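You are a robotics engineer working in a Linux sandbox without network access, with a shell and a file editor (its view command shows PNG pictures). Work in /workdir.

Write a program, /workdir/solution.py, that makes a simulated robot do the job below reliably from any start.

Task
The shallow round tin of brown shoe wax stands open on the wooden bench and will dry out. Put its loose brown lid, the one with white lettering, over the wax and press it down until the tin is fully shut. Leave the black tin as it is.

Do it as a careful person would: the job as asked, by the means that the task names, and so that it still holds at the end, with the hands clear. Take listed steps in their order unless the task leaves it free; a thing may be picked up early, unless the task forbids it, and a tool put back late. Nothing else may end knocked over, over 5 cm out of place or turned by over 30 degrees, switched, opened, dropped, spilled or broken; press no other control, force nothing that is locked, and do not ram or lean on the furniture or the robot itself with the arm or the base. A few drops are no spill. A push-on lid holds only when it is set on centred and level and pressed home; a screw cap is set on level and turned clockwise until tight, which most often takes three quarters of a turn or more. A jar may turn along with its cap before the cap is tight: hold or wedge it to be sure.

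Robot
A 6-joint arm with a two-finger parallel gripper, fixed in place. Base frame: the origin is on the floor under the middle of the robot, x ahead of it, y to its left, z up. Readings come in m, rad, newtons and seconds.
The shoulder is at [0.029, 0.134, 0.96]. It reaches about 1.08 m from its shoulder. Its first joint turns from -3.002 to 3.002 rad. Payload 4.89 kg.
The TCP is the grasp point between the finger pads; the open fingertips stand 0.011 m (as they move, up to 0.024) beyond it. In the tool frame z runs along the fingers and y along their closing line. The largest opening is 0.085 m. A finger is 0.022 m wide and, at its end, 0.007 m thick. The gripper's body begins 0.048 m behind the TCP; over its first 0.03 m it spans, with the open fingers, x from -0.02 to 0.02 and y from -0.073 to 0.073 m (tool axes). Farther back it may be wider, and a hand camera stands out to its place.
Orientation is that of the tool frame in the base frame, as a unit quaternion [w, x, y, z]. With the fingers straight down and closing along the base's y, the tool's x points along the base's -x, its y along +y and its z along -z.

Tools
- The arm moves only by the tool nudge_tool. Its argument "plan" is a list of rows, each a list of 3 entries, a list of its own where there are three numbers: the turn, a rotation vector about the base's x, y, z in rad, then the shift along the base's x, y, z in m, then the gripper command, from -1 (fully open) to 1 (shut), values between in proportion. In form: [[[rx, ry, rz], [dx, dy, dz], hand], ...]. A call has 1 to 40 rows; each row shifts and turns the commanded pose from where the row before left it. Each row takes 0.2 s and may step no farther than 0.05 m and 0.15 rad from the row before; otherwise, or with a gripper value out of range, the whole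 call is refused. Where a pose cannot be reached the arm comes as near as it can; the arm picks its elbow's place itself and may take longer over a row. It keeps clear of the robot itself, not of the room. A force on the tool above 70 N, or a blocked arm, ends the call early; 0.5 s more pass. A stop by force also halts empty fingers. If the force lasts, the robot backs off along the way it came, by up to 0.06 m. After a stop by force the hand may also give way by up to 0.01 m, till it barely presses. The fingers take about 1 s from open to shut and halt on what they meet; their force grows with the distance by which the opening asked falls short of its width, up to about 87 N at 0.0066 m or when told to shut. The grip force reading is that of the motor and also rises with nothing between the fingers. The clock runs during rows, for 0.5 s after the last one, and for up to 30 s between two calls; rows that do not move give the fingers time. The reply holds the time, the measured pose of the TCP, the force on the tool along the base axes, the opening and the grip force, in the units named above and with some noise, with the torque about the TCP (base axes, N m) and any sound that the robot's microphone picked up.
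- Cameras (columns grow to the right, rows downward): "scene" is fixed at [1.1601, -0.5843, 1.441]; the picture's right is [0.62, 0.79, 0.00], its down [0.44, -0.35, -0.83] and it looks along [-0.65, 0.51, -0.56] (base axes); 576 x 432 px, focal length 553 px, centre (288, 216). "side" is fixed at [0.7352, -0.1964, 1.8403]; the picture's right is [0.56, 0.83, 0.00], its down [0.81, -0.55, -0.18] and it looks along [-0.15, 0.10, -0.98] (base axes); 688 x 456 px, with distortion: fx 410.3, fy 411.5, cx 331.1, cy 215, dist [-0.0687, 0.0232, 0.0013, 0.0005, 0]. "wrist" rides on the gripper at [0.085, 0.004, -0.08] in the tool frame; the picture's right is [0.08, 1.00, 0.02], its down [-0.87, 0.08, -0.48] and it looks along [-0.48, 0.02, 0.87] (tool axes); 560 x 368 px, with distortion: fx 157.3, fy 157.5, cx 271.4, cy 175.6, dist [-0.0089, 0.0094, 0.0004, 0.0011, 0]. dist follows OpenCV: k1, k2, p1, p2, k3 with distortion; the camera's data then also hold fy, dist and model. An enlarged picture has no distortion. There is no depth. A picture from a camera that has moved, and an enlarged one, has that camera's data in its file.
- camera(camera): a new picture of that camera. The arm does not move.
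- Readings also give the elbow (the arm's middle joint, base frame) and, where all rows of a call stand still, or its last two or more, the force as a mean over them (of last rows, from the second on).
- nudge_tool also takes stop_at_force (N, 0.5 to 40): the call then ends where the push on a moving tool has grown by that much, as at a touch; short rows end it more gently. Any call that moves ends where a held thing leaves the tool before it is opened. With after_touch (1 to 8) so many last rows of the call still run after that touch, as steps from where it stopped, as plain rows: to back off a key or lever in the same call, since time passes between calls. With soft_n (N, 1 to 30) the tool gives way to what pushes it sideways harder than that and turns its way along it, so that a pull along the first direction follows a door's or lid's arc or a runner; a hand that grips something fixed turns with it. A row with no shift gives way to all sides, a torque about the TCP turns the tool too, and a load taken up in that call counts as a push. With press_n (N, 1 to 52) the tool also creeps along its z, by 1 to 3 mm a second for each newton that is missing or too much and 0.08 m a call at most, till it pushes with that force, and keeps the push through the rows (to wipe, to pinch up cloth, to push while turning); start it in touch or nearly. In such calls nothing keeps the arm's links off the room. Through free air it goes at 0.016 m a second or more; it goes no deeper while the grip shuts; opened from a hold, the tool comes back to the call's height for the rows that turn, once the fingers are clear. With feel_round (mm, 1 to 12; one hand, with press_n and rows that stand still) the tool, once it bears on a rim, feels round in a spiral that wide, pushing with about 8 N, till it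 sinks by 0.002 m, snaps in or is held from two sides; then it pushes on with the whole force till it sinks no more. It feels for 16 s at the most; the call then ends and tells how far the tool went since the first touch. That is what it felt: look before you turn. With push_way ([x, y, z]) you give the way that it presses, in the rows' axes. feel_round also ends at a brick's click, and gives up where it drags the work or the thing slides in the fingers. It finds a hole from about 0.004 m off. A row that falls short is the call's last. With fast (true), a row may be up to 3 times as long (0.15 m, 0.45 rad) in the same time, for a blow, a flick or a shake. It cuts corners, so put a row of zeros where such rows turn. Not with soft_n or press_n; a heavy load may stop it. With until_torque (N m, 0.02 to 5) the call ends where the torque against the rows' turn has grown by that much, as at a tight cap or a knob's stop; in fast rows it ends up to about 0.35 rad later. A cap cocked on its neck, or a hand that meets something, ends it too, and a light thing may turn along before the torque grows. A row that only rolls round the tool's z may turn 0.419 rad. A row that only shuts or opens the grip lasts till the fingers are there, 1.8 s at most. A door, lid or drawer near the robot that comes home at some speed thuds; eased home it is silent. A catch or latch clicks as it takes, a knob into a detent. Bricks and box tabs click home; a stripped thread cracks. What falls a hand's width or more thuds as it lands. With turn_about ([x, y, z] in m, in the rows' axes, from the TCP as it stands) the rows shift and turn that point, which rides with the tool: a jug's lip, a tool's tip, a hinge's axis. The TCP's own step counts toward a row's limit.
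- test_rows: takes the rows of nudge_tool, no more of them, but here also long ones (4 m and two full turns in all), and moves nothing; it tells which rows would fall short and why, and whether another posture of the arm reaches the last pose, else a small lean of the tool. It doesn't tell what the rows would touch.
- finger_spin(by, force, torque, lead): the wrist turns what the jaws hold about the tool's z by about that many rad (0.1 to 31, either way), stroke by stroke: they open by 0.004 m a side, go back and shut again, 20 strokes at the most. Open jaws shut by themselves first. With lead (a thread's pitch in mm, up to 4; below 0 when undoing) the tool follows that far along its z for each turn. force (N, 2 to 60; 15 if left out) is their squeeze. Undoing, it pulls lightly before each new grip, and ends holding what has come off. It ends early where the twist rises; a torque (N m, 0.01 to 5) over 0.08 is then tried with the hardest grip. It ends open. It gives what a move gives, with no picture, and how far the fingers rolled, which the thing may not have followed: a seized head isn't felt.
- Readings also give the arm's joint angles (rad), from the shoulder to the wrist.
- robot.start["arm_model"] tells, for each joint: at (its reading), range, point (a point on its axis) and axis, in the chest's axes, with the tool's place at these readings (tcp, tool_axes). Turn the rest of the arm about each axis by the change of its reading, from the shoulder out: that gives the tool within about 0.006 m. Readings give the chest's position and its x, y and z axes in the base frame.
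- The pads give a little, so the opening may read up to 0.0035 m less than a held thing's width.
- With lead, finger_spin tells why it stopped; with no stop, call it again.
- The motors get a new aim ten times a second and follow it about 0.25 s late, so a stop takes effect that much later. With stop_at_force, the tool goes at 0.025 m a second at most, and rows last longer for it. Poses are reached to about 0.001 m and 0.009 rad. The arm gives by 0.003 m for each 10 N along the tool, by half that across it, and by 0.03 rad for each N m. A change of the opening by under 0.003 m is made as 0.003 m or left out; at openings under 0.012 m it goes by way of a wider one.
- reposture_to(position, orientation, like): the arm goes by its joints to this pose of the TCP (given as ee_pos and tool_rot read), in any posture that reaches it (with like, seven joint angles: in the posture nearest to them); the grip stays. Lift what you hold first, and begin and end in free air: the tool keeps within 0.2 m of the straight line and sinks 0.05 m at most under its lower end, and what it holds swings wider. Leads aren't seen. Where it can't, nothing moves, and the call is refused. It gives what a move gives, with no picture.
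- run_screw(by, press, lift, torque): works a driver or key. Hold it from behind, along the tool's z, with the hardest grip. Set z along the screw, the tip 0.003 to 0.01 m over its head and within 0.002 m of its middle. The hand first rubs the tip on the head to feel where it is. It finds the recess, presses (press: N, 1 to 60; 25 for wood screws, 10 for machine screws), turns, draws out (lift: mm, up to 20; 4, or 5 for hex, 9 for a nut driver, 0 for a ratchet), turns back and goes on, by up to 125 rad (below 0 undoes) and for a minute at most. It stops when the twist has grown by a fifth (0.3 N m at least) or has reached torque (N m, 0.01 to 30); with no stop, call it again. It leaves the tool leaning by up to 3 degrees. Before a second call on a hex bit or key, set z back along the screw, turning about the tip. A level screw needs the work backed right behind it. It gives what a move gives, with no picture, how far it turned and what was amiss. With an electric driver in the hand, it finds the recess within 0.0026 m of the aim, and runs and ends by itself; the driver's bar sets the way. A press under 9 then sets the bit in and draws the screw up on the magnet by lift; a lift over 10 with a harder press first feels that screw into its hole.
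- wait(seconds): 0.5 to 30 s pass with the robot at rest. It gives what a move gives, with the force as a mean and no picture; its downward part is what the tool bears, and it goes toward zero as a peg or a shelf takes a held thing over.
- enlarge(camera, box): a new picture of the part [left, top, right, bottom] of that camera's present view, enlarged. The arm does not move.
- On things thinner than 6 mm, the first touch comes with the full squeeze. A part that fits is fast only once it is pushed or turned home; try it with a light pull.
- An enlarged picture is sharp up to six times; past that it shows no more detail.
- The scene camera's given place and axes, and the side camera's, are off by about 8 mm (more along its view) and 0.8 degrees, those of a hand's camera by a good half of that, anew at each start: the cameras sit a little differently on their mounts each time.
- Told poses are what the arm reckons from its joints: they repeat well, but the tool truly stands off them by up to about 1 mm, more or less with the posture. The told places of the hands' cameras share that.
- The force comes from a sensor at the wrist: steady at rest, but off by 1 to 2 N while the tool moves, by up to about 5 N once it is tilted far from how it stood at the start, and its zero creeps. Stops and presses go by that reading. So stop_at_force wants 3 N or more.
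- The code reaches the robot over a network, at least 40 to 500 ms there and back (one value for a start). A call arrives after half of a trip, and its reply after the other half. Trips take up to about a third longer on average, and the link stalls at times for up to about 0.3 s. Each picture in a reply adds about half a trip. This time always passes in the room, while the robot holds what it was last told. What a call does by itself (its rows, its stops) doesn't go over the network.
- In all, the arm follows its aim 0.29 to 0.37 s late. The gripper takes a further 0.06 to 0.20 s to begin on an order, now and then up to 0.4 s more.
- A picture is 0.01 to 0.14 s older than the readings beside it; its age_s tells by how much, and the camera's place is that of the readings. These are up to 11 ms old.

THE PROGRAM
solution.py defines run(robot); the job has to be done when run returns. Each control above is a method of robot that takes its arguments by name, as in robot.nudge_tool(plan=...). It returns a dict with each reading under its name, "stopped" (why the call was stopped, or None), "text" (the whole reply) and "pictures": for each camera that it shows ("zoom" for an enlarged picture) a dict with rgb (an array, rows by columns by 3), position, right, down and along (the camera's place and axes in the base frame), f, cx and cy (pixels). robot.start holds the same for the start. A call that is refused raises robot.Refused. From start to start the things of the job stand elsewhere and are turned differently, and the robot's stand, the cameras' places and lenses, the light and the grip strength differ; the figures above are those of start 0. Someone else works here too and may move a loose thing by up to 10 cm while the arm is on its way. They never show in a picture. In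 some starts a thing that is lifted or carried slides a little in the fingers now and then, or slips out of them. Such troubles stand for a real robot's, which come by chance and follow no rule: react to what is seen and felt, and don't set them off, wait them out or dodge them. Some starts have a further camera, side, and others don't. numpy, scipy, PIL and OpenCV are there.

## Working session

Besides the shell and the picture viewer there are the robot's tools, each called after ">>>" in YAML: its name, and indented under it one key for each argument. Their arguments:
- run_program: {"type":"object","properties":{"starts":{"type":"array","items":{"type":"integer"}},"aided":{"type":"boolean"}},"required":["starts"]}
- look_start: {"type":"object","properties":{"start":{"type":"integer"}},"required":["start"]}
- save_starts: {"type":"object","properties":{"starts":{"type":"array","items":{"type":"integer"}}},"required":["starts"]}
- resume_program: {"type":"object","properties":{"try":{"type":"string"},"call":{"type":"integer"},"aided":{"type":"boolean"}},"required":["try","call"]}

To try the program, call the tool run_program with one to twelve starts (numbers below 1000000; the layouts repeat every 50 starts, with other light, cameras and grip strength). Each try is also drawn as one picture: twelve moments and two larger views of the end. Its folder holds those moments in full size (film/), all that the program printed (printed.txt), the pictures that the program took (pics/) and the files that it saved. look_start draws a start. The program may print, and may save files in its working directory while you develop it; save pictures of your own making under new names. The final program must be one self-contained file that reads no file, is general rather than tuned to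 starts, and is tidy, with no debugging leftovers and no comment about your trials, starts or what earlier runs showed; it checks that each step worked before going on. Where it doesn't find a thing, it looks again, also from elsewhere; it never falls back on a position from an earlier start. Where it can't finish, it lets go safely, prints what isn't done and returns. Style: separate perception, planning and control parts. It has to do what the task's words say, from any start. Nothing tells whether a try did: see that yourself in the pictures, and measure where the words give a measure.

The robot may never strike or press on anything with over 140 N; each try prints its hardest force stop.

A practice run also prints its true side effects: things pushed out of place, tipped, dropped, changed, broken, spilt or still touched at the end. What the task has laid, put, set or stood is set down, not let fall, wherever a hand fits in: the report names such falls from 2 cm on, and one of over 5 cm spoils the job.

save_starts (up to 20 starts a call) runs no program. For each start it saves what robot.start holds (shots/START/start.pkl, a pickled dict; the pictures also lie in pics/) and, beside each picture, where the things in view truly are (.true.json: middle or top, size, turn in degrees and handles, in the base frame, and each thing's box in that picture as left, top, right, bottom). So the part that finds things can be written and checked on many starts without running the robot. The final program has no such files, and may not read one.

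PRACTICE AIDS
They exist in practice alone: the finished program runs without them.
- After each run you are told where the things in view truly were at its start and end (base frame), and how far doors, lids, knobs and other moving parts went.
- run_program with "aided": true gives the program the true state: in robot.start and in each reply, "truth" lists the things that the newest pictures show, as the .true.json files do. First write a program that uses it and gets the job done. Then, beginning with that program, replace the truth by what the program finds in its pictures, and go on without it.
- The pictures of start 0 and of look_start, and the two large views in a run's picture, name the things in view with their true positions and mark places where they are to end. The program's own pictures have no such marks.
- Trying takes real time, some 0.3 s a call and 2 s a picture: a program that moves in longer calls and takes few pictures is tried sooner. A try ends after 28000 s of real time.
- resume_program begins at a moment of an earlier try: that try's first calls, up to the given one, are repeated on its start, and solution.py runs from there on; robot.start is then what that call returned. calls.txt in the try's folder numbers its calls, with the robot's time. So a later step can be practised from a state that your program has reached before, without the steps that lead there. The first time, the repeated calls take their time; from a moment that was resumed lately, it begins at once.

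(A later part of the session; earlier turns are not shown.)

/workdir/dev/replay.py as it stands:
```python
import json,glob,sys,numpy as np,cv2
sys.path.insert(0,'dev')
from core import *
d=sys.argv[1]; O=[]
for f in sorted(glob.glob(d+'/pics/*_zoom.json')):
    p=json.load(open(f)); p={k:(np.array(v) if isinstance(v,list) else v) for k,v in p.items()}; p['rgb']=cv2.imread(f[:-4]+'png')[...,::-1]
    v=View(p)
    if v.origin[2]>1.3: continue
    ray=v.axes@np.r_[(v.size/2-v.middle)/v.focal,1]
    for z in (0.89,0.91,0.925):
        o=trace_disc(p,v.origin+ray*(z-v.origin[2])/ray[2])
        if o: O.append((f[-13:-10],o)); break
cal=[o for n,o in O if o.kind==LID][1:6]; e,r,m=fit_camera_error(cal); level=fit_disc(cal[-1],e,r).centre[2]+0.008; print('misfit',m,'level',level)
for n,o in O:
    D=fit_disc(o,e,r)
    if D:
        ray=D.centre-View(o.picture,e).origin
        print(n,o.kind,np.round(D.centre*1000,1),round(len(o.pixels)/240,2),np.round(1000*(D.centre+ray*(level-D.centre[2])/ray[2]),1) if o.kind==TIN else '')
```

>>> run_program:
  starts: [432,433,435,436,438,440,442,444,445,447,448,449]

```text
start 432: the program ran to its end; ended at 71 s after 65 calls; force stops 0; side effects: none; picture: runs/058_start432/film.png
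truly, at the start (base frame, m): shoe wax tin middle [0.786, -0.144, 0.894], turned -37.0 degrees
truly, at the end (base frame, m): shoe wax tin middle [0.786, -0.144, 0.894], turned -37.0 degrees; wax tin lid middle [0.786, -0.144, 0.907], turned -48.0 degrees; wax tin lid middle [0.857, 0.013, 0.907], turned -87.0 degrees; shoe wax tin middle [0.857, 0.013, 0.894], turned -87.0 degrees; tea towel middle [1.116, 0.06, 0.888], its own corners [[0.981, 0.243, 0.892], [1.001, -0.11, 0.89], [1.231, -0.116, 0.89], [1.213, 0.238, 0.887]], 100% lying open; checked napkin middle [1.163, -0.305, 0.887], its own corners [[1.021, -0.189, 0.887], [1.047, -0.447, 0.887], [1.305, -0.421, 0.887], [1.279, -0.163, 0.887]], 100% lying open
The brown tin is shut.

start 433: the program ran to its end; ended at 95 s after 64 calls; force stops 0; side effects: none; picture: runs/058_start433/film.png
truly, at the start (base frame, m): shoe wax tin middle [1.037, -0.32, 0.885], turned 108.0 degrees
truly, at the end (base frame, m): shoe wax tin middle [1.038, -0.32, 0.885], turned 108.0 degrees; wax tin lid middle [1.038, -0.32, 0.897], turned -71.0 degrees; wax tin lid middle [0.92, -0.129, 0.897], turned -86.0 degrees; shoe wax tin middle [0.92, -0.129, 0.885], turned -86.0 degrees; checked napkin middle [1.221, -0.279, 0.877], its own corners [[1.076, -0.165, 0.877], [1.107, -0.423, 0.877], [1.365, -0.393, 0.877], [1.335, -0.135, 0.877]], 100% lying open; flannel middle [1.199, -0.614, 0.88], its own corners [[1.1, -0.509, 0.88], [1.094, -0.706, 0.88], [1.292, -0.714, 0.881], [1.299, -0.517, 0.88]], 100% lying open; tea towel middle [1.167, 0.085, 0.878], its own corners [[1.03, 0.266, 0.883], [1.056, -0.087, 0.881], [1.285, -0.089, 0.881], [1.261, 0.265, 0.878]], 100% lying open
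The brown tin is shut.

start 435: the program ran to its end; ended at 92 s after 72 calls; force stops 0; side effects: none; picture: runs/058_start435/film.png
truly, at the start (base frame, m): shoe wax tin middle [0.82, -0.291, 0.882], turned -2.0 degrees
truly, at the end (base frame, m): shoe wax tin middle [0.82, -0.291, 0.882], turned -2.0 degrees; wax tin lid middle [0.82, -0.291, 0.894], turned -48.0 degrees; wax tin lid middle [0.958, -0.058, 0.894], turned -92.0 degrees; shoe wax tin middle [0.958, -0.058, 0.882], turned -92.0 degrees; checked napkin middle [1.169, -0.336, 0.874], its own corners [[1.037, -0.208, 0.874], [1.04, -0.468, 0.874], [1.3, -0.465, 0.874], [1.297, -0.205, 0.874]], 100% lying open
The brown tin is shut.

start 436: the program ran to its end; ended at 78 s after 64 calls; force stops 0; side effects: none; picture: runs/058_start436/film.png
truly, at the start (base frame, m): shoe wax tin middle [0.781, -0.495, 0.891], turned 26.0 degrees
truly, at the end (base frame, m): shoe wax tin middle [0.781, -0.495, 0.891], turned 26.0 degrees; wax tin lid middle [0.781, -0.495, 0.903], turned -78.0 degrees; wax tin lid middle [0.869, -0.306, 0.903], turned -95.0 degrees; shoe wax tin middle [0.869, -0.306, 0.891], turned -95.0 degrees; checked napkin middle [1.146, -0.461, 0.883], its own corners [[1.021, -0.327, 0.883], [1.012, -0.586, 0.883], [1.272, -0.595, 0.883], [1.281, -0.335, 0.883]], 100% lying open; flannel middle [1.076, -0.788, 0.886], its own corners [[0.993, -0.67, 0.886], [0.957, -0.864, 0.886], [1.152, -0.901, 0.887], [1.188, -0.708, 0.886]], 100% lying open
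The brown tin is shut.

start 438: the program ran to its end; ended at 70 s after 65 calls; force stops 0; side effects: none; picture: runs/058_start438/film.png
truly, at the start (base frame, m): shoe wax tin middle [0.923, -0.016, 0.897], turned 37.0 degrees
truly, at the end (base frame, m): shoe wax tin middle [0.922, -0.016, 0.897], turned 37.0 degrees; wax tin lid middle [0.922, -0.016, 0.909], turned -62.0 degrees; wax tin lid middle [0.895, 0.105, 0.909], turned -90.0 degrees; shoe wax tin middle [0.895, 0.105, 0.897], turned -90.0 degrees; tea towel middle [1.155, 0.051, 0.89], its own corners [[1.03, 0.242, 0.895], [1.031, -0.112, 0.893], [1.26, -0.13, 0.893], [1.261, 0.225, 0.89]], 100% lying open; powder scoop middle [1.025, 0.316, 0.901], turned -66.0 degrees; clothes peg jaw middle [1.311, -0.047, 0.9], turned to -0.0 degrees (shut 0.0, open 19.0); checked napkin middle [1.183, -0.315, 0.89], its own corners [[1.047, -0.191, 0.89], [1.059, -0.451, 0.89], [1.319, -0.439, 0.89], [1.306, -0.179, 0.89]], 100% lying open; clothes peg jaw middle [1.312, 0.032, 0.9], turned to -0.0 degrees (shut 0.0, open 19.0); clothes peg middle [1.32, -0.044, 0.9], turned -89.0 degrees; clothes peg middle [1.321, 0.035, 0.9], turned -89.0 degrees; clothes peg middle [1.336, -0.045, 0.9], turned 91.0 degrees; clothes peg jaw middle [1.336, 0.032, 0.9], turned to -0.0 degrees (shut 0.0, open 19.0); clothes peg jaw middle [1.345, -0.042, 0.9], turned to -0.0 degrees (shut 0.0, open 19.0)
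truly, parts that move: clothes peg jaw turns from 0 (shut) to 19 (open) degrees: -0 at the start, -0 to -0 on the way, -0 at the end; clothes peg jaw turns from 0 (shut) to 19 (open) degrees: -0 at the start, -0 to -0 on the way, -0 at the end; clothes peg jaw turns from 0 (shut) to 19 (open) degrees: -0 at the start, -0 to -0 on the way, -0 at the end; clothes peg jaw turns from 0 (shut) to 19 (open) degrees: -0 at the start, -0 to -0 on the way, -0 at the end; clothes peg jaw turns from 0 (shut) to 19 (open) degrees: -0 at the start, -0 to -0 on the way, -0 at the end
The brown tin is shut.

start 440: the program ran to its end; ended at 77 s after 69 calls; force stops 0; side effects: none; picture: runs/058_start440/film.png
truly, at the start (base frame, m): shoe wax tin middle [0.898, -0.157, 0.888], turned 35.0 degrees; wax tin lid middle [0.807, -0.372, 0.884], turned -81.0 degrees
truly, at the end (base frame, m): shoe wax tin middle [0.898, -0.158, 0.888], turned 35.0 degrees; wax tin lid middle [0.898, -0.158, 0.9], turned -65.0 degrees; wax tin lid middle [0.879, -0.045, 0.9], turned -92.0 degrees; shoe wax tin middle [0.879, -0.045, 0.888], turned -92.0 degrees; tea towel middle [1.14, -0.026, 0.881], its own corners [[1.02, 0.167, 0.885], [1.012, -0.187, 0.883], [1.241, -0.21, 0.883], [1.25, 0.144, 0.881]], 100% lying open; checked napkin middle [1.159, -0.394, 0.88], its own corners [[1.026, -0.267, 0.88], [1.032, -0.526, 0.88], [1.292, -0.52, 0.88], [1.286, -0.261, 0.88]], 100% lying open; powder scoop middle [0.99, 0.242, 0.891], turned -129.0 degrees
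The brown tin is shut.

start 442: the program ran to its end; ended at 87 s after 70 calls; force stops 0; side effects: none; picture: runs/058_start442/film.png
truly, at the start (base frame, m): shoe wax tin middle [0.84, -0.35, 0.891], turned -122.0 degrees; wax tin lid middle [0.892, -0.13, 0.903], turned -89.0 degrees; shoe wax tin middle [0.892, -0.13, 0.891], turned -89.0 degrees
truly, at the end (base frame, m): shoe wax tin middle [0.839, -0.35, 0.891], turned -122.0 degrees; wax tin lid middle [0.839, -0.35, 0.903], turned -41.0 degrees; wax tin lid middle [0.892, -0.13, 0.903], turned -89.0 degrees; shoe wax tin middle [0.892, -0.13, 0.891], turned -89.0 degrees; checked napkin middle [1.185, -0.293, 0.883], its own corners [[1.046, -0.172, 0.883], [1.064, -0.432, 0.884], [1.323, -0.414, 0.883], [1.305, -0.154, 0.883]], 100% lying open; flannel middle [1.148, -0.626, 0.886], its own corners [[1.054, -0.517, 0.886], [1.038, -0.713, 0.886], [1.235, -0.731, 0.887], [1.251, -0.534, 0.886]], 100% lying open
The brown tin is shut.

start 444: the program ran to its end; ended at 85 s after 66 calls; force stops 0; side effects: none; picture: runs/058_start444/film.png
truly, at the start (base frame, m): shoe wax tin middle [0.985, -0.304, 0.887], turned 143.0 degrees
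truly, at the end (base frame, m): shoe wax tin middle [0.986, -0.304, 0.887], turned 144.0 degrees; wax tin lid middle [0.986, -0.304, 0.899], turned -81.0 degrees; checked napkin middle [1.183, -0.426, 0.88], its own corners [[1.054, -0.296, 0.88], [1.053, -0.556, 0.88], [1.313, -0.557, 0.88], [1.314, -0.297, 0.88]], 100% lying open; wax tin lid middle [0.917, 0.008, 0.899], turned -93.0 degrees; shoe wax tin middle [0.917, 0.008, 0.887], turned -93.0 degrees; tea towel middle [1.174, -0.059, 0.88], its own corners [[1.06, 0.138, 0.885], [1.042, -0.215, 0.883], [1.27, -0.245, 0.883], [1.289, 0.109, 0.88]], 100% lying open; clothes peg jaw middle [1.325, -0.165, 0.89], turned to -0.0 degrees (shut 0.0, open 19.0); clothes peg middle [1.335, -0.163, 0.89], turned -92.0 degrees; clothes peg middle [1.35, -0.164, 0.89], turned 89.0 degrees; clothes peg jaw middle [1.36, -0.161, 0.89], turned to -0.0 degrees (shut 0.0, open 19.0); clothes peg jaw middle [1.33, -0.086, 0.89], turned to -0.0 degrees (shut 0.0, open 19.0)
truly, parts that move: clothes peg jaw turns from 0 (shut) to 19 (open) degrees: -0 at the start, -0 to -0 on the way, -0 at the end; clothes peg jaw turns from 0 (shut) to 19 (open) degrees: -0 at the start, -0 to -0 on the way, -0 at the end; clothes peg jaw turns from 0 (shut) to 19 (open) degrees: -0 at the start, -0 to -0 on the way, -0 at the end
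The brown tin is shut.

start 445: the program ran to its end; ended at 77 s after 67 calls; force stops 0; side effects: none; picture: runs/058_start445/film.png
truly, at the start (base frame, m): shoe wax tin middle [0.83, -0.298, 0.88], turned -66.0 degrees
truly, at the end (base frame, m): shoe wax tin middle [0.83, -0.298, 0.88], turned -66.0 degrees; wax tin lid middle [0.83, -0.298, 0.893], turned -44.0 degrees; wax tin lid middle [0.896, -0.094, 0.893], turned -88.0 degrees; shoe wax tin middle [0.896, -0.094, 0.88], turned -88.0 degrees; checked napkin middle [1.195, -0.306, 0.873], its own corners [[1.053, -0.188, 0.873], [1.077, -0.447, 0.873], [1.336, -0.423, 0.873], [1.312, -0.164, 0.873]], 100% lying open
The brown tin is shut.

start 447: the program ran to its end; ended at 80 s after 66 calls; force stops 0; side effects: none; picture: runs/058_start447/film.png
truly, at the start (base frame, m): shoe wax tin middle [0.973, -0.195, 0.895], turned -160.0 degrees
truly, at the end (base frame, m): shoe wax tin middle [0.973, -0.195, 0.895], turned -160.0 degrees; wax tin lid middle [0.973, -0.195, 0.907], turned -74.0 degrees; wax tin lid middle [0.909, 0.042, 0.907], turned -88.0 degrees; shoe wax tin middle [0.909, 0.042, 0.895], turned -88.0 degrees; checked napkin middle [1.21, -0.27, 0.887], its own corners [[1.069, -0.152, 0.887], [1.092, -0.411, 0.887], [1.351, -0.388, 0.887], [1.328, -0.129, 0.887]], 100% lying open; tea towel middle [1.167, 0.095, 0.888], its own corners [[1.036, 0.281, 0.893], [1.051, -0.073, 0.891], [1.28, -0.082, 0.891], [1.267, 0.273, 0.888]], 100% lying open; clothes peg jaw middle [1.328, 0.003, 0.898], turned to -0.0 degrees (shut 0.0, open 19.0); clothes peg middle [1.337, 0.006, 0.898], turned -87.0 degrees
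truly, parts that move: clothes peg jaw turns from 0 (shut) to 19 (open) degrees: -0 at the start, -0 to -0 on the way, -0 at the end; clothes peg jaw turns from 0 (shut) to 19 (open) degrees: -0 at the start, -0 to -0 on the way, -0 at the end; clothes peg jaw turns from 0 (shut) to 19 (open) degrees: -0 at the start, -0 to -0 on the way, -0 at the end; clothes peg jaw turns from 0 (shut) to 19 (open) degrees: -0 at the start, -0 to -0 on the way, -0 at the end
The brown tin is shut.

start 448: the program ran to its end; ended at 96 s after 70 calls; force stops 0; side effects: none; picture: runs/058_start448/film.png
truly, at the start (base frame, m): shoe wax tin middle [0.708, -0.514, 0.88], turned -60.0 degrees
truly, at the end (base frame, m): shoe wax tin middle [0.709, -0.513, 0.88], turned -60.0 degrees; wax tin lid middle [0.709, -0.513, 0.892], turned -63.0 degrees; wax tin lid middle [0.801, -0.338, 0.892], turned -96.0 degrees; shoe wax tin middle [0.801, -0.338, 0.88], turned -96.0 degrees; checked napkin middle [1.073, -0.509, 0.872], its own corners [[0.951, -0.371, 0.872], [0.936, -0.631, 0.873], [1.195, -0.646, 0.872], [1.211, -0.387, 0.872]], 100% lying open
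The brown tin is shut.

start 449: the program ran to its end; ended at 71 s after 70 calls; force stops 0; side effects: none; picture: runs/058_start449/film.png
truly, at the start (base frame, m): shoe wax tin middle [0.91, -0.494, 0.879], turned 41.0 degrees; wax tin lid middle [0.854, -0.094, 0.891], turned -88.0 degrees; shoe wax tin middle [0.854, -0.094, 0.879], turned -88.0 degrees
truly, at the end (base frame, m): shoe wax tin middle [0.911, -0.494, 0.879], turned 41.0 degrees; wax tin lid middle [0.911, -0.494, 0.891], turned -99.0 degrees; flannel middle [1.119, -0.638, 0.874], its own corners [[1.024, -0.53, 0.874], [1.011, -0.727, 0.874], [1.209, -0.741, 0.875], [1.222, -0.545, 0.874]], 100% lying open; checked napkin middle [1.151, -0.304, 0.871], its own corners [[1.011, -0.186, 0.871], [1.033, -0.445, 0.871], [1.292, -0.423, 0.871], [1.27, -0.164, 0.871]], 100% lying open; wax tin lid middle [0.854, -0.094, 0.891], turned -88.0 degrees; shoe wax tin middle [0.854, -0.094, 0.879], turned -88.0 degrees; scrubbing brush middle [1.043, -0.868, 0.891], turned -109.0 degrees
The brown tin is shut.
```

```bash
cd /workdir && python3 dev/replay.py runs/057_start422 2>&1 | tail -22; sed -n 34,70p runs/057_start422/calls.txt | awk '{printf "%s:%s:%s ",$1,$2,substr($4,1,1)}'; echo; python3 dev/replay.py runs/057_start428 2>&1 | tail -24; python3 -c "
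import json;p=json.load(open('runs/057_start422/pics/000_wrist.json'));print(p['f'],p.get('dist'))"
```

```text
misfit 0.10512671928569974 level 0.8967808137193973
006 lid [654.4 335.3 889.1] 1.0 
008 tin [752.1 438.4 896.5] 1.0 [751.8 438.2 896.8]
010 lid [654.5 335.1 889.1] 1.0 
013 lid [654.5 335.3 888.6] 1.0 
015 lid [654.5 335.2 888.2] 1.0 
018 lid [654.6 335.  888.3] 1.0 
020 lid [654.5 335.2 888.8] 1.0 
023 lid [654.2 335.  888.2] 0.82 
025 lid [654.2 335.  888.2] 0.8 
027 tin [752.  437.9 895.9] 1.0 [752.2 438.2 896.8]
030 lid [654.3 335.3 888.4] 0.82 
032 lid [654.5 335.1 888.5] 0.96 
040 lid [655.4 335.  917.2] 0.9 
042 tin [752.4 438.3 896. ] 1.0 [751.6 438.2 896.8]
044 lid [683.9 358.8 917.2] 0.92 
046 lid [751.3 438.5 918.2] 0.93 
053 lid [752.7 437.7 906.8] 0.92 
059 lid [752.4 437.3 905.8] 0.84 
087 lid [752.7 437.3 904.3] 0.81 
34:49.7:n 35:50.0:e 36:50.6:e 37:53.0:n 38:53.4:e 39:55.3:n 40:56.4:n 41:57.6:n 42:58.7:n 43:60.0:n 44:60.3:e 45:62.2:n 46:63.6:n 47:67.4:n 48:67.8:e 49:70.7:n 50:72.4:n 51:74.0:n 52:75.6:n 53:77.2:n 54:78.7:n 55:80.3:n 56:81.9:n 57:83.5:n 58:85.0:n 59:86.5:n 60:88.1:n 61:89.7:n 62:91.3:n 63:92.8:n 64:94.4:n 65:96.2:n 66:97.5:n 67:98.8:n 68:101.4:n 69:103.0:n 70:103.3:e 
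misfit 0.09675896725820583 level 0.8872575742266374
008 lid [ 712.3 -588.5  879.1] 1.0 
009 tin [ 850.5 -559.8  887.2] 1.0 [ 850.4 -559.8  887.3]
011 lid [ 712.2 -588.7  879.1] 1.0 
014 lid [ 712.3 -588.9  878.9] 1.0 
016 lid [ 712.2 -588.7  879. ] 1.0 
019 lid [ 712.3 -588.8  878.9] 1.0 
022 lid [ 712.3 -588.6  879.3] 1.0 
024 lid [ 712.1 -588.7  879. ] 0.92 
026 lid [ 712.2 -588.6  878.9] 0.91 
027 tin [ 850.4 -559.8  886. ] 0.75 [ 849.7 -560.3  887.3]
031 lid [ 712.3 -588.6  879.1] 0.85 
039 lid [ 713.1 -588.9  906.8] 0.85 
046 lid [ 744.5 -576.1  878.9] 0.97 
048 lid [ 744.5 -576.   878.8] 1.0 
049 tin [ 850.6 -559.8  885.7] 0.91 [ 849.8 -560.3  887.3]
053 lid [ 744.3 -575.8  879.1] 0.85 
060 lid [ 745.1 -576.3  907.3] 0.84 
063 tin [ 850.4 -560.1  885.9] 1.0 [ 849.7 -560.5  887.3]
064 lid [ 748.  -578.5  905.7] 0.87 
066 lid [ 850.  -559.   908.1] 0.89 
073 lid [ 850.7 -560.8  897.1] 0.9 
079 lid [ 850.2 -560.9  896.3] 1.0 
100 lid [ 850.1 -560.6  895.3] 1.0 
176.2 [-0.0673, 0.0257, 0.0003, 0.0008, 0]
```

```bash
cd /workdir && cat dev/x_pull.py; cat > dev/tr.py <<'E'
import pickle,sys,numpy as np
for d in sys.argv[1:]:
    log,_=pickle.load(open(d+'/log.pkl','rb')); print(d); out=[]
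    for i,(n,k,r) in enumerate(log):
        if 'ee_pos' in r: ee=np.array(r['ee_pos']); F=r['ft_force'][2]; o=r['opening']
        t=r.get('truth')
        if t and i>len(log)-42:
            s=' '.join('%s %s'%(x['name'][-3:],np.round(1000*np.array(x['middle']),1)) for x in t if 'wax' in x.get('name','') and np.hypot(*(np.array(x['middle'])-ee)[:2])<0.115)
            if not out or s!=out[-1]: out.append(s); print('  ',i,n[:3],F,o,s)
E
python3 -c "
import pickle
log,_=pickle.load(open('runs/047_start14/log.pkl','rb')); print(str(log[-1][2].get('truth'))[:500]); print([i for i,l in enumerate(log) if l[2].get('truth')])"; cat dev/core.py dev/x_pull.py > solution.py
```

```text
def run(robot):
    robot.start={**robot.start,**robot.wait(seconds=0.5)}
    def truth():
        t=robot.camera(camera='wrist')['truth']; return [x for x in (t['things'] if isinstance(t,dict) else t) if 'tin' in x['name'].split()]
    arm=Arm(robot); arm.aim=replace(arm.aim,heading=(arm.aim.heading+np.pi)%(2*np.pi)-np.pi,lean=arm.rotation.apply(UP)*[1,1,0])
    lid=min((np.array(x['centre']) for x in truth() if 'lid' in x['name']),key=lambda p:apart(p,arm.position))
    g=arm.pose.placing(rim_point(np.linalg.norm(arm.aim.lean)),lid-0.002*UP)
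    w=lambda n:print(n,[robot.wait(seconds=1.5)['ft_force'] for _ in range(3)])
    arm.move(g.shifted(0.03*UP)); arm.move(g.shifted(0.012*UP),0.02,within=0.001); w('empty'); arm.move(g,0.004,within=0.001); arm.set_opening(0.070)
    print('grip',arm.reading['opening'],arm.reading['grip_force'])
    arm.move(g.shifted(0.012*UP),0.005); w('lifted')
    print('snap heard in this check:',arm.snapped)
[{'name': 'shoe wax tin', 'centre': [0.952, -0.358, 0.892], 'size': [0.074, 0.074, 0.016], 'yaw': -165.0, 'tilt': 0, 'foot_top_z': [0.884, 0.9]}, {'name': 'wax tin lid', 'centre': [0.952, -0.358, 0.904], 'size': [0.077, 0.077, 0.008], 'yaw': -77.0, 'tilt': 0, 'foot_top_z': [0.9, 0.908]}, {'name': 'checked napkin', 'centre': [1.167, -0.384, 0.885], 'corners': [[1.298, -0.514, 0.885], [1.297, -0.254, 0.885], [1.037, -0.254, 0.885], [1.038, -0.514, 0.885]], 'top_z': 0.885, 'own_corners': [[1.037, -
[0, 1, 2, 3, 4, 5, 6, 7, 8, 9, 10, 11, 12, 13, 14, 15, 16, 17, 18, 19, 20, 21, 22, 23, 24, 25, 26, 27, 28, 29, 30, 31, 32, 33, 34, 35, 36, 37, 38, 39, 40, 41, 42, 43, 44, 45, 46, 47, 48, 49, 50, 51, 52, 53, 54, 55, 56, 57, 58, 59, 60, 61, 62, 63, 64, 65, 66, 67]
```

>>> resume_program:
  try: "057_start422"
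  call: 70

```text
start 422: the program crashed; ended at 105 s after 2 calls; force stops 0; side effects: none; picture: runs/059_start422/film.png
truly, at the start (base frame, m): shoe wax tin middle [0.751, 0.439, 0.888], turned 44.0 degrees; wax tin lid middle [0.654, 0.336, 0.884], turned -45.0 degrees
truly, at the end (base frame, m): shoe wax tin middle [0.75, 0.44, 0.888], turned 44.0 degrees; wax tin lid middle [0.752, 0.438, 0.9], turned 39.0 degrees; flannel middle [0.918, 0.485, 0.883], its own corners [[0.775, 0.5, 0.883], [0.898, 0.346, 0.883], [1.054, 0.469, 0.884], [0.93, 0.623, 0.883]], 100% lying open; checked napkin middle [0.716, 0.752, 0.88], its own corners [[0.532, 0.745, 0.88], [0.724, 0.569, 0.881], [0.9, 0.76, 0.88], [0.709, 0.936, 0.88]], 100% lying open; wax tin lid middle [0.446, 0.614, 0.9], turned -46.0 degrees; shoe wax tin middle [0.446, 0.614, 0.888], turned -46.0 degrees; dosing cup middle [1.008, 0.664, 0.911], turned -82.0 degrees; sponge middle [1.081, 0.55, 0.896]; scrubbing brush middle [1.052, 0.237, 0.9], turned -58.0 degrees; soap cube middle [1.142, 0.292, 0.913], turned 35.0 degrees
Traceback (most recent call last):
  File "solution.py", line 968, in run
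    lid=min((np.array(x['centre']) for x in truth() if 'lid' in x['name']),key=lambda p:apart(p,arm.position))
                                            ~~~~~^^
  File "solution.py", line 966, in truth
    t=robot.camera(camera='wrist')['truth']; return [x for x in (t['things'] if isinstance(t,dict) else t) if 'tin' in x['name'].split()]
      ~~~~~~~~~~~~~~~~~~~~~~~~~~~~^^^^^^^^^
KeyError: 'truth'
```

>>> resume_program:
  try: "057_start422"
  call: 70
  aided: true

```text
start 422: the program ran to its end; ended at 128 s after 13 calls; force stops 0; side effects: wax brown lid is still touched; picture: runs/060_start422/film.png
truly, at the start (base frame, m): shoe wax tin middle [0.751, 0.439, 0.888], turned 44.0 degrees; wax tin lid middle [0.654, 0.336, 0.884], turned -45.0 degrees
truly, at the end (base frame, m): shoe wax tin middle [0.749, 0.44, 0.9], turned 44.0 degrees; wax tin lid middle [0.751, 0.438, 0.912], turned 38.0 degrees; flannel middle [0.918, 0.485, 0.883], its own corners [[0.775, 0.5, 0.883], [0.898, 0.346, 0.883], [1.054, 0.469, 0.884], [0.93, 0.623, 0.883]], 100% lying open; checked napkin middle [0.716, 0.752, 0.88], its own corners [[0.532, 0.745, 0.88], [0.724, 0.569, 0.881], [0.9, 0.76, 0.88], [0.709, 0.936, 0.88]], 100% lying open; dosing cup middle [1.008, 0.664, 0.911], turned -82.0 degrees; sponge middle [1.081, 0.55, 0.896]; wax tin lid middle [0.446, 0.614, 0.9], turned -46.0 degrees; shoe wax tin middle [0.446, 0.614, 0.888], turned -46.0 degrees; scrubbing brush middle [1.052, 0.237, 0.9], turned -58.0 degrees; soap cube middle [1.142, 0.292, 0.913], turned 35.0 degrees
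empty [[-0.8, 0.2, 0.3], [-0.8, 0.3, 0.4], [-0.8, 0.2, 0.6]]
grip 0.0766 41.9
lifted [[-0.5, -0.3, -0.5], [-0.8, 0.2, -0.4], [-0.7, 0.0, -0.5]]
snap heard in this check: False
```

```bash
cd /workdir && sed -i "s/x\['middle'\]/x['centre']/g" dev/tr.py && python3 dev/tr.py runs/047_start14 runs/047_start224 runs/047_start227 runs/047_start48 runs/055_start248 runs/048_start22
```

```text
runs/047_start14
   27 nud 0.6 0.0851 lid [ 822. -345.  888.]
   31 nud 0.1 0.0763 lid [ 823. -345.  916.]
   33 nud 0.4 0.0763 tin [ 950. -358.  892.] lid [ 847. -344.  917.]
   36 nud 0.6 0.0763 tin [ 950. -358.  892.] lid [ 953. -358.  917.]
   37 enl 0.6 0.0763 tin [ 950. -358.  892.] lid [ 952. -358.  917.]
   38 nud 0.4 0.0763 tin [ 952. -359.  892.] lid [ 951. -359.  908.]
   39 nud 0.6 0.0763 tin [ 952. -358.  892.] lid [ 952. -358.  906.]
   40 nud 1.0 0.0763 tin [ 952. -359.  892.] lid [ 952. -358.  906.]
   56 nud 14.2 0.0 tin [ 952. -359.  892.] lid [ 952. -359.  906.]
   58 nud 23.0 0.0 tin [ 952. -359.  892.] lid [ 952. -359.  905.]
   60 nud 31.3 0.0 tin [ 952. -359.  892.] lid [ 953. -359.  905.]
   61 nud 34.2 0.0 tin [ 952. -359.  892.] lid [ 952. -359.  904.]
   63 nud 0.3 0.0 tin [ 952. -358.  892.] lid [ 952. -358.  904.]
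runs/047_start224
   30 nud 1.1 0.0764 lid [ 781. -355.  890.]
   31 nud -0.4 0.0764 lid [ 781. -356.  918.]
   33 nud 0.6 0.0764 tin [ 860. -244.  894.] lid [ 799. -329.  918.]
   36 nud 0.0 0.076 tin [ 860. -244.  894.] lid [ 863. -244.  914.]
   38 nud 0.1 0.076 tin [ 862. -245.  894.] lid [ 862. -245.  909.]
   39 nud 0.3 0.076 tin [ 862. -245.  894.] lid [ 862. -245.  908.]
   40 nud 0.7 0.076 tin [ 862. -245.  894.] lid [ 862. -245.  907.]
   45 nud 0.0 0.076 tin [ 862. -244.  894.] lid [ 863. -244.  908.]
   47 nud 1.7 0.076 tin [ 862. -244.  894.] lid [ 863. -244.  907.]
   61 nud 9.6 0.0 tin [ 862. -244.  894.] lid [ 862. -244.  906.]
runs/047_start227
   29 nud -0.1 0.0853 lid [ 835. -202.  882.]
   31 nud -0.6 0.0769 lid [ 835. -202.  910.]
   33 nud -0.2 0.0769 tin [787. -41. 886.] lid [ 818. -140.  910.]
   36 nud -0.2 0.0769 tin [787. -41. 886.] lid [788. -41. 911.]
   38 nud -0.1 0.0769 tin [786. -41. 886.] lid [788. -40. 901.]
   39 nud 0.4 0.0769 tin [786. -41. 886.] lid [788. -40. 900.]
   42 nud 4.7 0.0769 tin [786. -41. 886.] lid [788. -40. 899.]
   43 nud 0.6 0.0769 tin [786. -41. 886.] lid [788. -40. 900.]
   45 nud 0.2 0.0853 tin [786. -41. 886.] lid [788. -40. 899.]
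   55 nud 14.0 0.0 tin [786. -41. 886.] lid [789. -40. 899.]
   58 nud 27.0 0.0 tin [786. -41. 886.] lid [789. -40. 898.]
   60 nud 38.7 0.0 tin [786. -41. 886.] lid [790. -40. 898.]
   61 nud 44.4 0.0 tin [786. -41. 886.] lid [790. -41. 898.]
   64 nud 6.5 0.0 tin [786. -41. 886.] lid [789. -41. 898.]
   65 nud -0.3 0.0 tin [786. -42. 886.] lid [789. -41. 898.]
runs/047_start48
   33 nud -0.2 0.0764 lid [ 711. -649.  905.]
   35 nud 0.2 0.0764 tin [ 708. -514.  880.] lid [ 706. -618.  905.]
   38 nud 0.4 0.0764 tin [ 708. -514.  880.] lid [ 709. -514.  906.]
   40 nud 0.5 0.0764 tin [ 708. -513.  880.] lid [ 710. -515.  895.]
   41 nud 0.4 0.0764 tin [ 708. -513.  880.] lid [ 710. -515.  894.]
   44 nud 4.7 0.0764 tin [ 708. -513.  880.] lid [ 710. -515.  893.]
   45 nud 1.5 0.0764 tin [ 708. -513.  880.] lid [ 710. -515.  894.]
   56 nud 6.1 0.0 tin [ 708. -513.  880.] lid [ 710. -515.  893.]
   57 nud 8.8 0.0 tin [ 708. -513.  880.] lid [ 711. -515.  892.]
   58 nud 12.8 0.0 tin [ 708. -513.  880.] lid [ 710. -515.  892.]
   59 nud 18.4 0.0 tin [ 708. -513.  880.] lid [ 711. -515.  892.]
   60 nud 23.2 0.0 tin [ 708. -513.  880.] lid [ 710. -515.  892.]
   65 nud 49.1 0.0 tin [ 708. -513.  880.] lid [ 711. -516.  892.]
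   67 nud 59.7 0.0 tin [ 708. -513.  880.] lid [ 710. -516.  891.]
   68 nud 4.7 0.0 tin [ 708. -513.  880.] lid [ 710. -515.  892.]
runs/055_start248
   387 enl 0.0 0.0769 lid [ 677. -632.  905.]
   389 nud 0.1 0.0769 tin [ 709. -513.  880.] lid [ 677. -613.  905.]
   392 nud 0.7 0.0769 tin [ 709. -513.  880.] lid [ 709. -512.  906.]
   394 nud -0.3 0.0769 tin [ 708. -510.  880.] lid [ 710. -513.  895.]
   395 nud 0.4 0.0769 tin [ 708. -510.  880.] lid [ 710. -513.  894.]
   396 nud 0.7 0.0769 tin [ 708. -510.  880.] lid [ 710. -513.  893.]
   397 nud 0.7 0.0769 tin [ 708. -510.  880.] lid [ 710. -513.  892.]
   417 nud 37.5 0.0 tin [ 708. -510.  880.] lid [ 711. -513.  892.]
   422 nud 6.6 0.0 tin [ 708. -510.  880.] lid [ 710. -512.  892.]
runs/048_start22
   28 nud 0.3 0.0851 lid [654. 336. 884.]
   34 nud -0.3 0.0768 lid [655. 337. 912.]
   36 nud -0.5 0.0768 tin [751. 439. 888.] lid [679. 364. 913.]
   39 nud -0.1 0.0768 tin [751. 439. 888.] lid [751. 439. 915.]
   41 nud -0.2 0.0768 tin [751. 439. 888.] lid [752. 439. 904.]
   42 nud 0.2 0.0768 tin [752. 439. 888.] lid [752. 439. 903.]
   43 nud 0.1 0.0768 tin [752. 439. 888.] lid [752. 439. 902.]
   59 nud 12.5 0.0 tin [752. 439. 888.] lid [752. 439. 901.]
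   61 nud 23.1 0.0 tin [752. 439. 888.] lid [752. 440. 901.]
   62 nud 26.5 0.0 tin [752. 439. 888.] lid [752. 439. 900.]
```

```bash
cd /workdir && cp dev/core.py solution.py && wc -l dev/core.py && sed -n 1,330p dev/core.py
```

```text
961 dev/core.py
"""Shut the open tin of brown shoe wax with its loose brown lid.

The wax and the lid's label are both brown discs within a ring of bare metal, and only the label has
lettering. The fixed cameras tell roughly where they are; the hand camera, calibrated on the lid,
measures them. The lid is taken by its rim, measured again in the hand, set on centred and level, and
pressed home with the shut fingers.
"""
from dataclasses import dataclass, replace

import cv2
import numpy as np
from scipy import ndimage
from scipy.optimize import least_squares
from scipy.spatial.transform import Rotation

UP = np.array([0.0, 0.0, 1.0])
LID, TIN = "lid", "tin"

# Nominal sizes of the things (m).
DISC_RADIUS = 0.035
LID_WIDTH = 0.077
LID_HEIGHT = 0.008
TIN_HEIGHT = 0.016
USUAL_BENCH_HEIGHT = 0.9  # only the plane in which the search begins

CENTRED = 0.0015  # m between the middles of lid and tin
LEVEL = 0.09  # rad

# The gripper (m); the tips' lengths count from the TCP.
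FULL_OPENING = 0.085
FINGER_HALF_WIDTH = 0.011
TIP_OPEN, TIP_ON_LID, TIP_SHUT = 0.011, 0.0142, 0.024


class Setback(Exception):
    """A step did not work; the job goes on from a new look."""


def apart(a, b):
    """Horizontal distance between two points."""
    return float(np.hypot(a[0] - b[0], a[1] - b[1]))


def course(a, b):
    """The angle from the base's x of the horizontal way from a to b."""
    return float(np.arctan2(b[1] - a[1], b[0] - a[0]))


def rms(values):
    return float(np.sqrt(np.mean(np.square(values))))


def direction(angle):
    """Horizontal unit vector(s) at the given angle(s) from the base's x."""
    return np.stack([np.cos(angle), np.sin(angle), np.zeros_like(angle)], -1)


# ---------------------------------------------------------------------------------------------------
# Perception
# ---------------------------------------------------------------------------------------------------

BLACK_LEVEL = 15  # added to colours before their logarithm is taken, against grain in the dark
WHITE = np.log(255 + BLACK_LEVEL)


class View:
    """A picture with its camera. `error` corrects the told pose: a shift and a turn in camera axes."""

    def __init__(self, picture, error=(0.0,) * 6):
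        told = Rotation.from_matrix(np.column_stack([picture[k] for k in ("right", "down", "along")]))
        self.origin = np.asarray(picture["position"]) + told.apply(error[:3])
        self.axes = (told * Rotation.from_rotvec(error[3:])).as_matrix()
        self.focal = np.array([picture["f"], picture.get("fy", picture["f"])])
        self.middle = np.array([picture["cx"], picture["cy"]])
        self.dist = picture.get("dist", (0.0,) * 5)
        self.rgb = picture["rgb"]
        self.size = np.array(self.rgb.shape[1::-1])

    def project(self, points):
        """Pixels of base-frame points; those beyond the lens's field come out far off the picture."""
        local = (points - self.origin) @ self.axes
        depth = np.maximum(local[..., 2], 1e-3)
        x, y = local[..., 0] / depth, local[..., 1] / depth
        r2 = x * x + y * y
        k1, k2, p1, p2, k3 = self.dist
        gain = 1 + r2 * (k1 + r2 * (k2 + r2 * k3))
        bent = np.stack([x * gain + 2 * p1 * x * y + p2 * (r2 + 2 * x * x),
                         y * gain + 2 * p2 * x * y + p1 * (r2 + 2 * y * y)], -1)
        beyond = (r2 > 6) | (1 + r2 * (3 * k1 + 5 * k2 * r2) < 0.2)
        return np.where(beyond[..., None], -1e4, bent * self.focal + self.middle)

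    def shows(self, pixels):
        return np.all((pixels >= 1) & (pixels <= self.size - 2), -1)

    def sample(self, points):
        """Log colours at a 2-D array of points, and which of the points are in the picture."""
        pixels = self.project(points).astype(np.float32)
        colours = cv2.remap(self.rgb.astype(np.float32), pixels, None, cv2.INTER_LINEAR,
                            borderMode=cv2.BORDER_REPLICATE)
        return np.log(colours + BLACK_LEVEL), self.shows(pixels)

    def circle(self, place, radius):
        """Pixels round a level circle."""
        return self.project(place + radius * direction(np.linspace(0, 2 * np.pi, 72)))

    def box_round(self, place, radius):
        """The box for enlarging a level circle, or None if too little of it is in view."""
        pixels = self.circle(place, radius)
        shown = self.shows(pixels)
        if shown.mean() < 0.5:
            return None
        return [int(v) for v in (*pixels[shown].min(0), *np.ceil(pixels[shown].max(0)))]

    def circle_misfit(self, pixels, centre, radius, normal=UP):
        """How far the rays through undistorted pixels pass outside a circle, in mm at nominal size."""
        rays = np.column_stack([(pixels - self.middle) / self.focal, np.ones(len(pixels))]) @ self.axes.T
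        hits = self.origin + rays * ((centre - self.origin) @ normal / (rays @ normal))[:, None]
        return (np.linalg.norm(hits - centre, axis=1) / radius - 1) * DISC_RADIUS * 1000


@dataclass
class Outline:
    """The edge of a brown disc in an enlarged picture."""
    kind: str
    picture: dict
    pixels: np.ndarray
    near: np.ndarray


@dataclass
class Disc:
    """The top face of the lid or of the wax, in the base frame."""
    kind: str
    centre: np.ndarray
    normal: np.ndarray

    @property
    def tilt(self):
        return float(np.arccos(min(1.0, self.normal[2])))


def covers(lid, tin, within):
    """Whether the lid lies level on the tin, centred to within that distance."""
    gap = lid.centre[2] - LID_HEIGHT - tin.centre[2]
    return lid.tilt < LEVEL and -0.002 < gap < 0.004 and apart(lid.centre, tin.centre) < within


def level_grid(middle, half, step):
    ticks = np.arange(-half, half, step)
    return middle + np.stack(np.meshgrid(ticks, ticks, [0.0]), -1)[:, :, 0]


def slope(image):
    """The gradient per pixel, as complex numbers."""
    smooth = cv2.GaussianBlur(image, (0, 0), 0.8)
    return cv2.Scharr(smooth, -1, 1, 0, scale=1 / 32) + 1j * cv2.Scharr(smooth, -1, 0, 1, scale=1 / 32)


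def ring_mean(field, radius, order):
    """Mean of a complex field on a ring round each pixel, turned back by `order` times the angle."""
    ticks = np.arange(-int(radius) - 4, int(radius) + 5)
    offset = ticks[None] + 1j * ticks[:, None]
    ring = np.exp(-0.5 * ((abs(offset) - radius) / 0.85) ** 2)
    ring /= ring.sum()
    angle = order * np.angle(offset)
    return sum(cv2.filter2D(part.astype(np.float32), -1, ring * wave, borderType=cv2.BORDER_CONSTANT)
               for part, wave in ((field.real, np.cos(angle)), (field.imag, np.sin(angle))))


def redness(tone):
    return tone[..., 0] - (tone[..., 1] + tone[..., 2]) / 2


def find_rounds(view, middle, half):
    """Places of round things of a tin's size in the level plane through `middle`, clearest first."""
    step = 0.002
    grid = level_grid(middle, half, step)
    tone, seen = view.sample(grid)
    grey = tone.mean(-1, keepdims=True)
    edges = (slope(grey + 2.5 * (tone - grey)) ** 2).sum(-1)
    edges *= ndimage.binary_erosion(seen, iterations=2) / (abs(edges) + 0.06 ** 2)
    score = np.max([ring_mean(edges, radius / step, 2) for radius in np.arange(0.031, 0.044, step)], 0)
    score /= np.maximum(ring_mean(seen.astype(complex), DISC_RADIUS / step, 0), 0.6)
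    peaks = (score == ndimage.maximum_filter(score, 31)) & (score > 0.66)
    return list(grid[peaks][np.argsort(-score[peaks])])


def follow_edge(view, centre, radius):
    """Points where brown gives way to metal near a level circle, and their share of the full round."""
    angle = np.linspace(0, 2 * np.pi, 720, endpoint=False)
    spokes = direction(angle)
    shapes = np.column_stack([np.ones_like(angle), spokes[:, :2], direction(2 * angle)[:, :2]])
    damping = np.diag([0.1, 0.1, 0.1, 3.0, 3.0])
    oval = np.full(len(angle), radius)
    for band in (0.004, 0.003, 0.002, 0.0015):
        across = np.arange(-band - 0.001, band + 0.001, 0.00005)
        tone, seen = view.sample(centre + (oval[:, None] + across)[..., None] * spokes[:, None])
        red = ndimage.gaussian_filter1d(redness(tone), 3, axis=0, mode="wrap")
        fall = -ndimage.gaussian_filter1d(red, 5, axis=1, order=1) * (abs(across) <= band)
        found = oval + across[fall.argmax(1)]
        clear = seen.all(1) & (fall.max(1) > 0.003)
        for tolerance in (band, 0.001, 0.0006, 0.0004, 0.0003):
            weighted = shapes.T * (clear / (1 + ((found - oval) / tolerance) ** 4))
            oval = oval + shapes @ np.linalg.solve(weighted @ shapes + damping, weighted @ (found - oval))
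    good = clear & (abs(found - oval) < 0.0004)
    return (centre + found[:, None] * spokes)[good][::3], good.mean()


def is_lettered(tone, face):
    """Whether the face bears thin light strokes, measured by how far they rise from their ground to white."""
    light = cv2.GaussianBlur(tone[..., 1], (0, 0), 0.7)
    ground = cv2.morphologyEx(light, cv2.MORPH_OPEN, np.ones((9, 9)))
    strokes = (light - ground) / (WHITE + 0.15 - ground)
    return np.percentile(strokes[face], 95) > 0.13


def trace_disc(picture, guess):
    """The outline of the brown disc near `guess`, or None if there is none."""
    view = View(picture)
    step = 0.0006
    grid = level_grid(guess, 0.075, step)
    tone, seen = view.sample(grid)
    fall = -slope(redness(tone))
    fall *= seen / (abs(fall) + 0.02)
    radii = np.arange(0.028, 0.043, step)
    scores = np.array([ring_mean(fall, radius / step, 1) for radius in radii])
    size, row, column = np.unravel_index(scores.argmax(), scores.shape)
    centre, radius = grid[row, column], radii[size]
    edge, share = follow_edge(view, centre, radius)
    face = seen & (np.linalg.norm(grid - centre, axis=-1) < 0.75 * radius)
    if share < 0.5 or not face.any():
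        return None
    sides, _ = view.sample(centre + (edge - centre) * np.array([0.965, 1.025])[:, None, None])
    inside, outside = redness(sides)
    # Glare may pale the face; where the edge is plain all round, its inner side tells the colour.
    plain = scores.max() > 0.45 or share > 0.7
    colour = np.percentile(inside, 75) if plain else np.median(redness(tone)[face])
    if colour < 0.12 or np.median(inside - outside) < 0.1:
        return None
    return Outline(LID if is_lettered(tone, face) else TIN, picture, view.project(edge), centre)


def fit_disc(outline, error, radius):
    """The disc of known radius that gives this outline, or None. It counts as level if a level one fits."""
    view = View(outline.picture, error)

    def misfit(x):
        return np.r_[view.circle_misfit(outline.pixels, x[:3], radius, np.r_[x[3:], 1.0]), x[3:] / 0.3]

    level = least_squares(lambda x: view.circle_misfit(outline.pixels, x, radius), outline.near, x_scale=0.001)
    if rms(level.fun) < (0.2 if outline.kind == LID else 0.6):
        return Disc(outline.kind, level.x, UP)
    tilted = min((least_squares(misfit, np.r_[level.x, tilt], x_scale=[0.001] * 3 + [0.02] * 2)
                  for tilt in ((0, 0), (0.3, 0), (-0.3, 0), (0, 0.3), (0, -0.3))), key=lambda fit: fit.cost)
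    if outline.kind == TIN or rms(tilted.fun[:-2]) > 0.35:
        return None
    normal = np.r_[tilted.x[3:], 1.0]
    return Disc(LID, tilted.x[:3], normal / np.linalg.norm(normal))


def fit_camera_error(outlines):
    """The hand camera's pose error and the radius that best fit views of one level disc, and the misfit."""
    def misfits(x):
        return [View(o.picture, x[:6]).circle_misfit(o.pixels, x[7:], x[6]) for o in outlines]

    def with_priors(x):
        return np.r_[np.concatenate(misfits(x)) / 1.5, x[:3] / 0.004, x[3:6] / 0.007, (x[6] - DISC_RADIUS) / 0.0005]

    fit = least_squares(with_priors, np.r_[np.zeros(6), DISC_RADIUS, outlines[0].near], x_scale=0.001)
    return fit.x[:6], fit.x[6], max(rms(m) for m in misfits(fit.x))


class Eyes:
    """Takes pictures and remembers where the things were last seen in this run."""

    def __init__(self, robot, arm):
        self.robot, self.arm = robot, arm
        self.pictures = robot.start["pictures"]
        self.fixed = [name for name in ("scene", "side") if name in self.pictures]
        wrist, to_tool = self.pictures["wrist"], arm.rotation.inv()
        self.mount_axes = {k: to_tool.apply(wrist[k]) for k in ("right", "down", "along")}
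        self.mount_place = to_tool.apply(wrist["position"] - arm.position)
        self.error = np.zeros(6)
        self.radius = DISC_RADIUS
        self.calibrated = False
        self.level = USUAL_BENCH_HEIGHT
        self.seen = {}
        self.rounds = []

    @property
    def others(self):
        """Places of the round things nearby that are neither the lid nor the brown tin."""
        return [p for p in self.rounds if all(apart(p, disc.centre) > 0.025 for disc in self.seen.values())]

    def wrist_view(self, tool):
        """The hand camera's geometry for a position and rotation of the tool, without a new picture."""
        pose = {k: tool.rotation.apply(axis) for k, axis in self.mount_axes.items()}
        pose["position"] = tool.position + tool.rotation.apply(self.mount_place)
        return View({**self.pictures["wrist"], **pose}, self.error)

    def outline(self, place, camera="wrist"):
        view = self.wrist_view(self.arm) if camera == "wrist" else View(self.pictures[camera])
        box = view.box_round(place, 0.056)
        if box is None:
            return None
        return trace_disc(self.robot.enlarge(camera=camera, box=box)["pictures"]["zoom"], place)

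    def examine(self, place, camera="wrist"):
        """The lid or the wax as it is now seen near `place`, or None."""
        outline = self.outline(place, camera)
        if outline is None:
            return None
        disc = fit_disc(outline, self.error if camera == "wrist" else np.zeros(6), self.radius)
        if disc is None or abs(disc.centre[2] - self.level) > 0.07:
            return None
        self.seen[disc.kind] = disc
        return disc

    def measure(self, kind, place):
        disc = self.examine(place)
        return disc if disc and disc.kind == kind else None

    def survey(self, camera):
        """Looks at the round things within reach: the discs by kind, and the places of the others."""
        picture = self.robot.camera(camera=camera)["pictures"][camera]
        if camera == "wrist":
            places = find_rounds(View(picture, self.error), np.r_[self.arm.position[:2], self.level], 0.4)
        else:
            places = find_rounds(View(picture), np.array([0.35, 0.0, self.level]), 1.0)
        discs, others = {}, []
```

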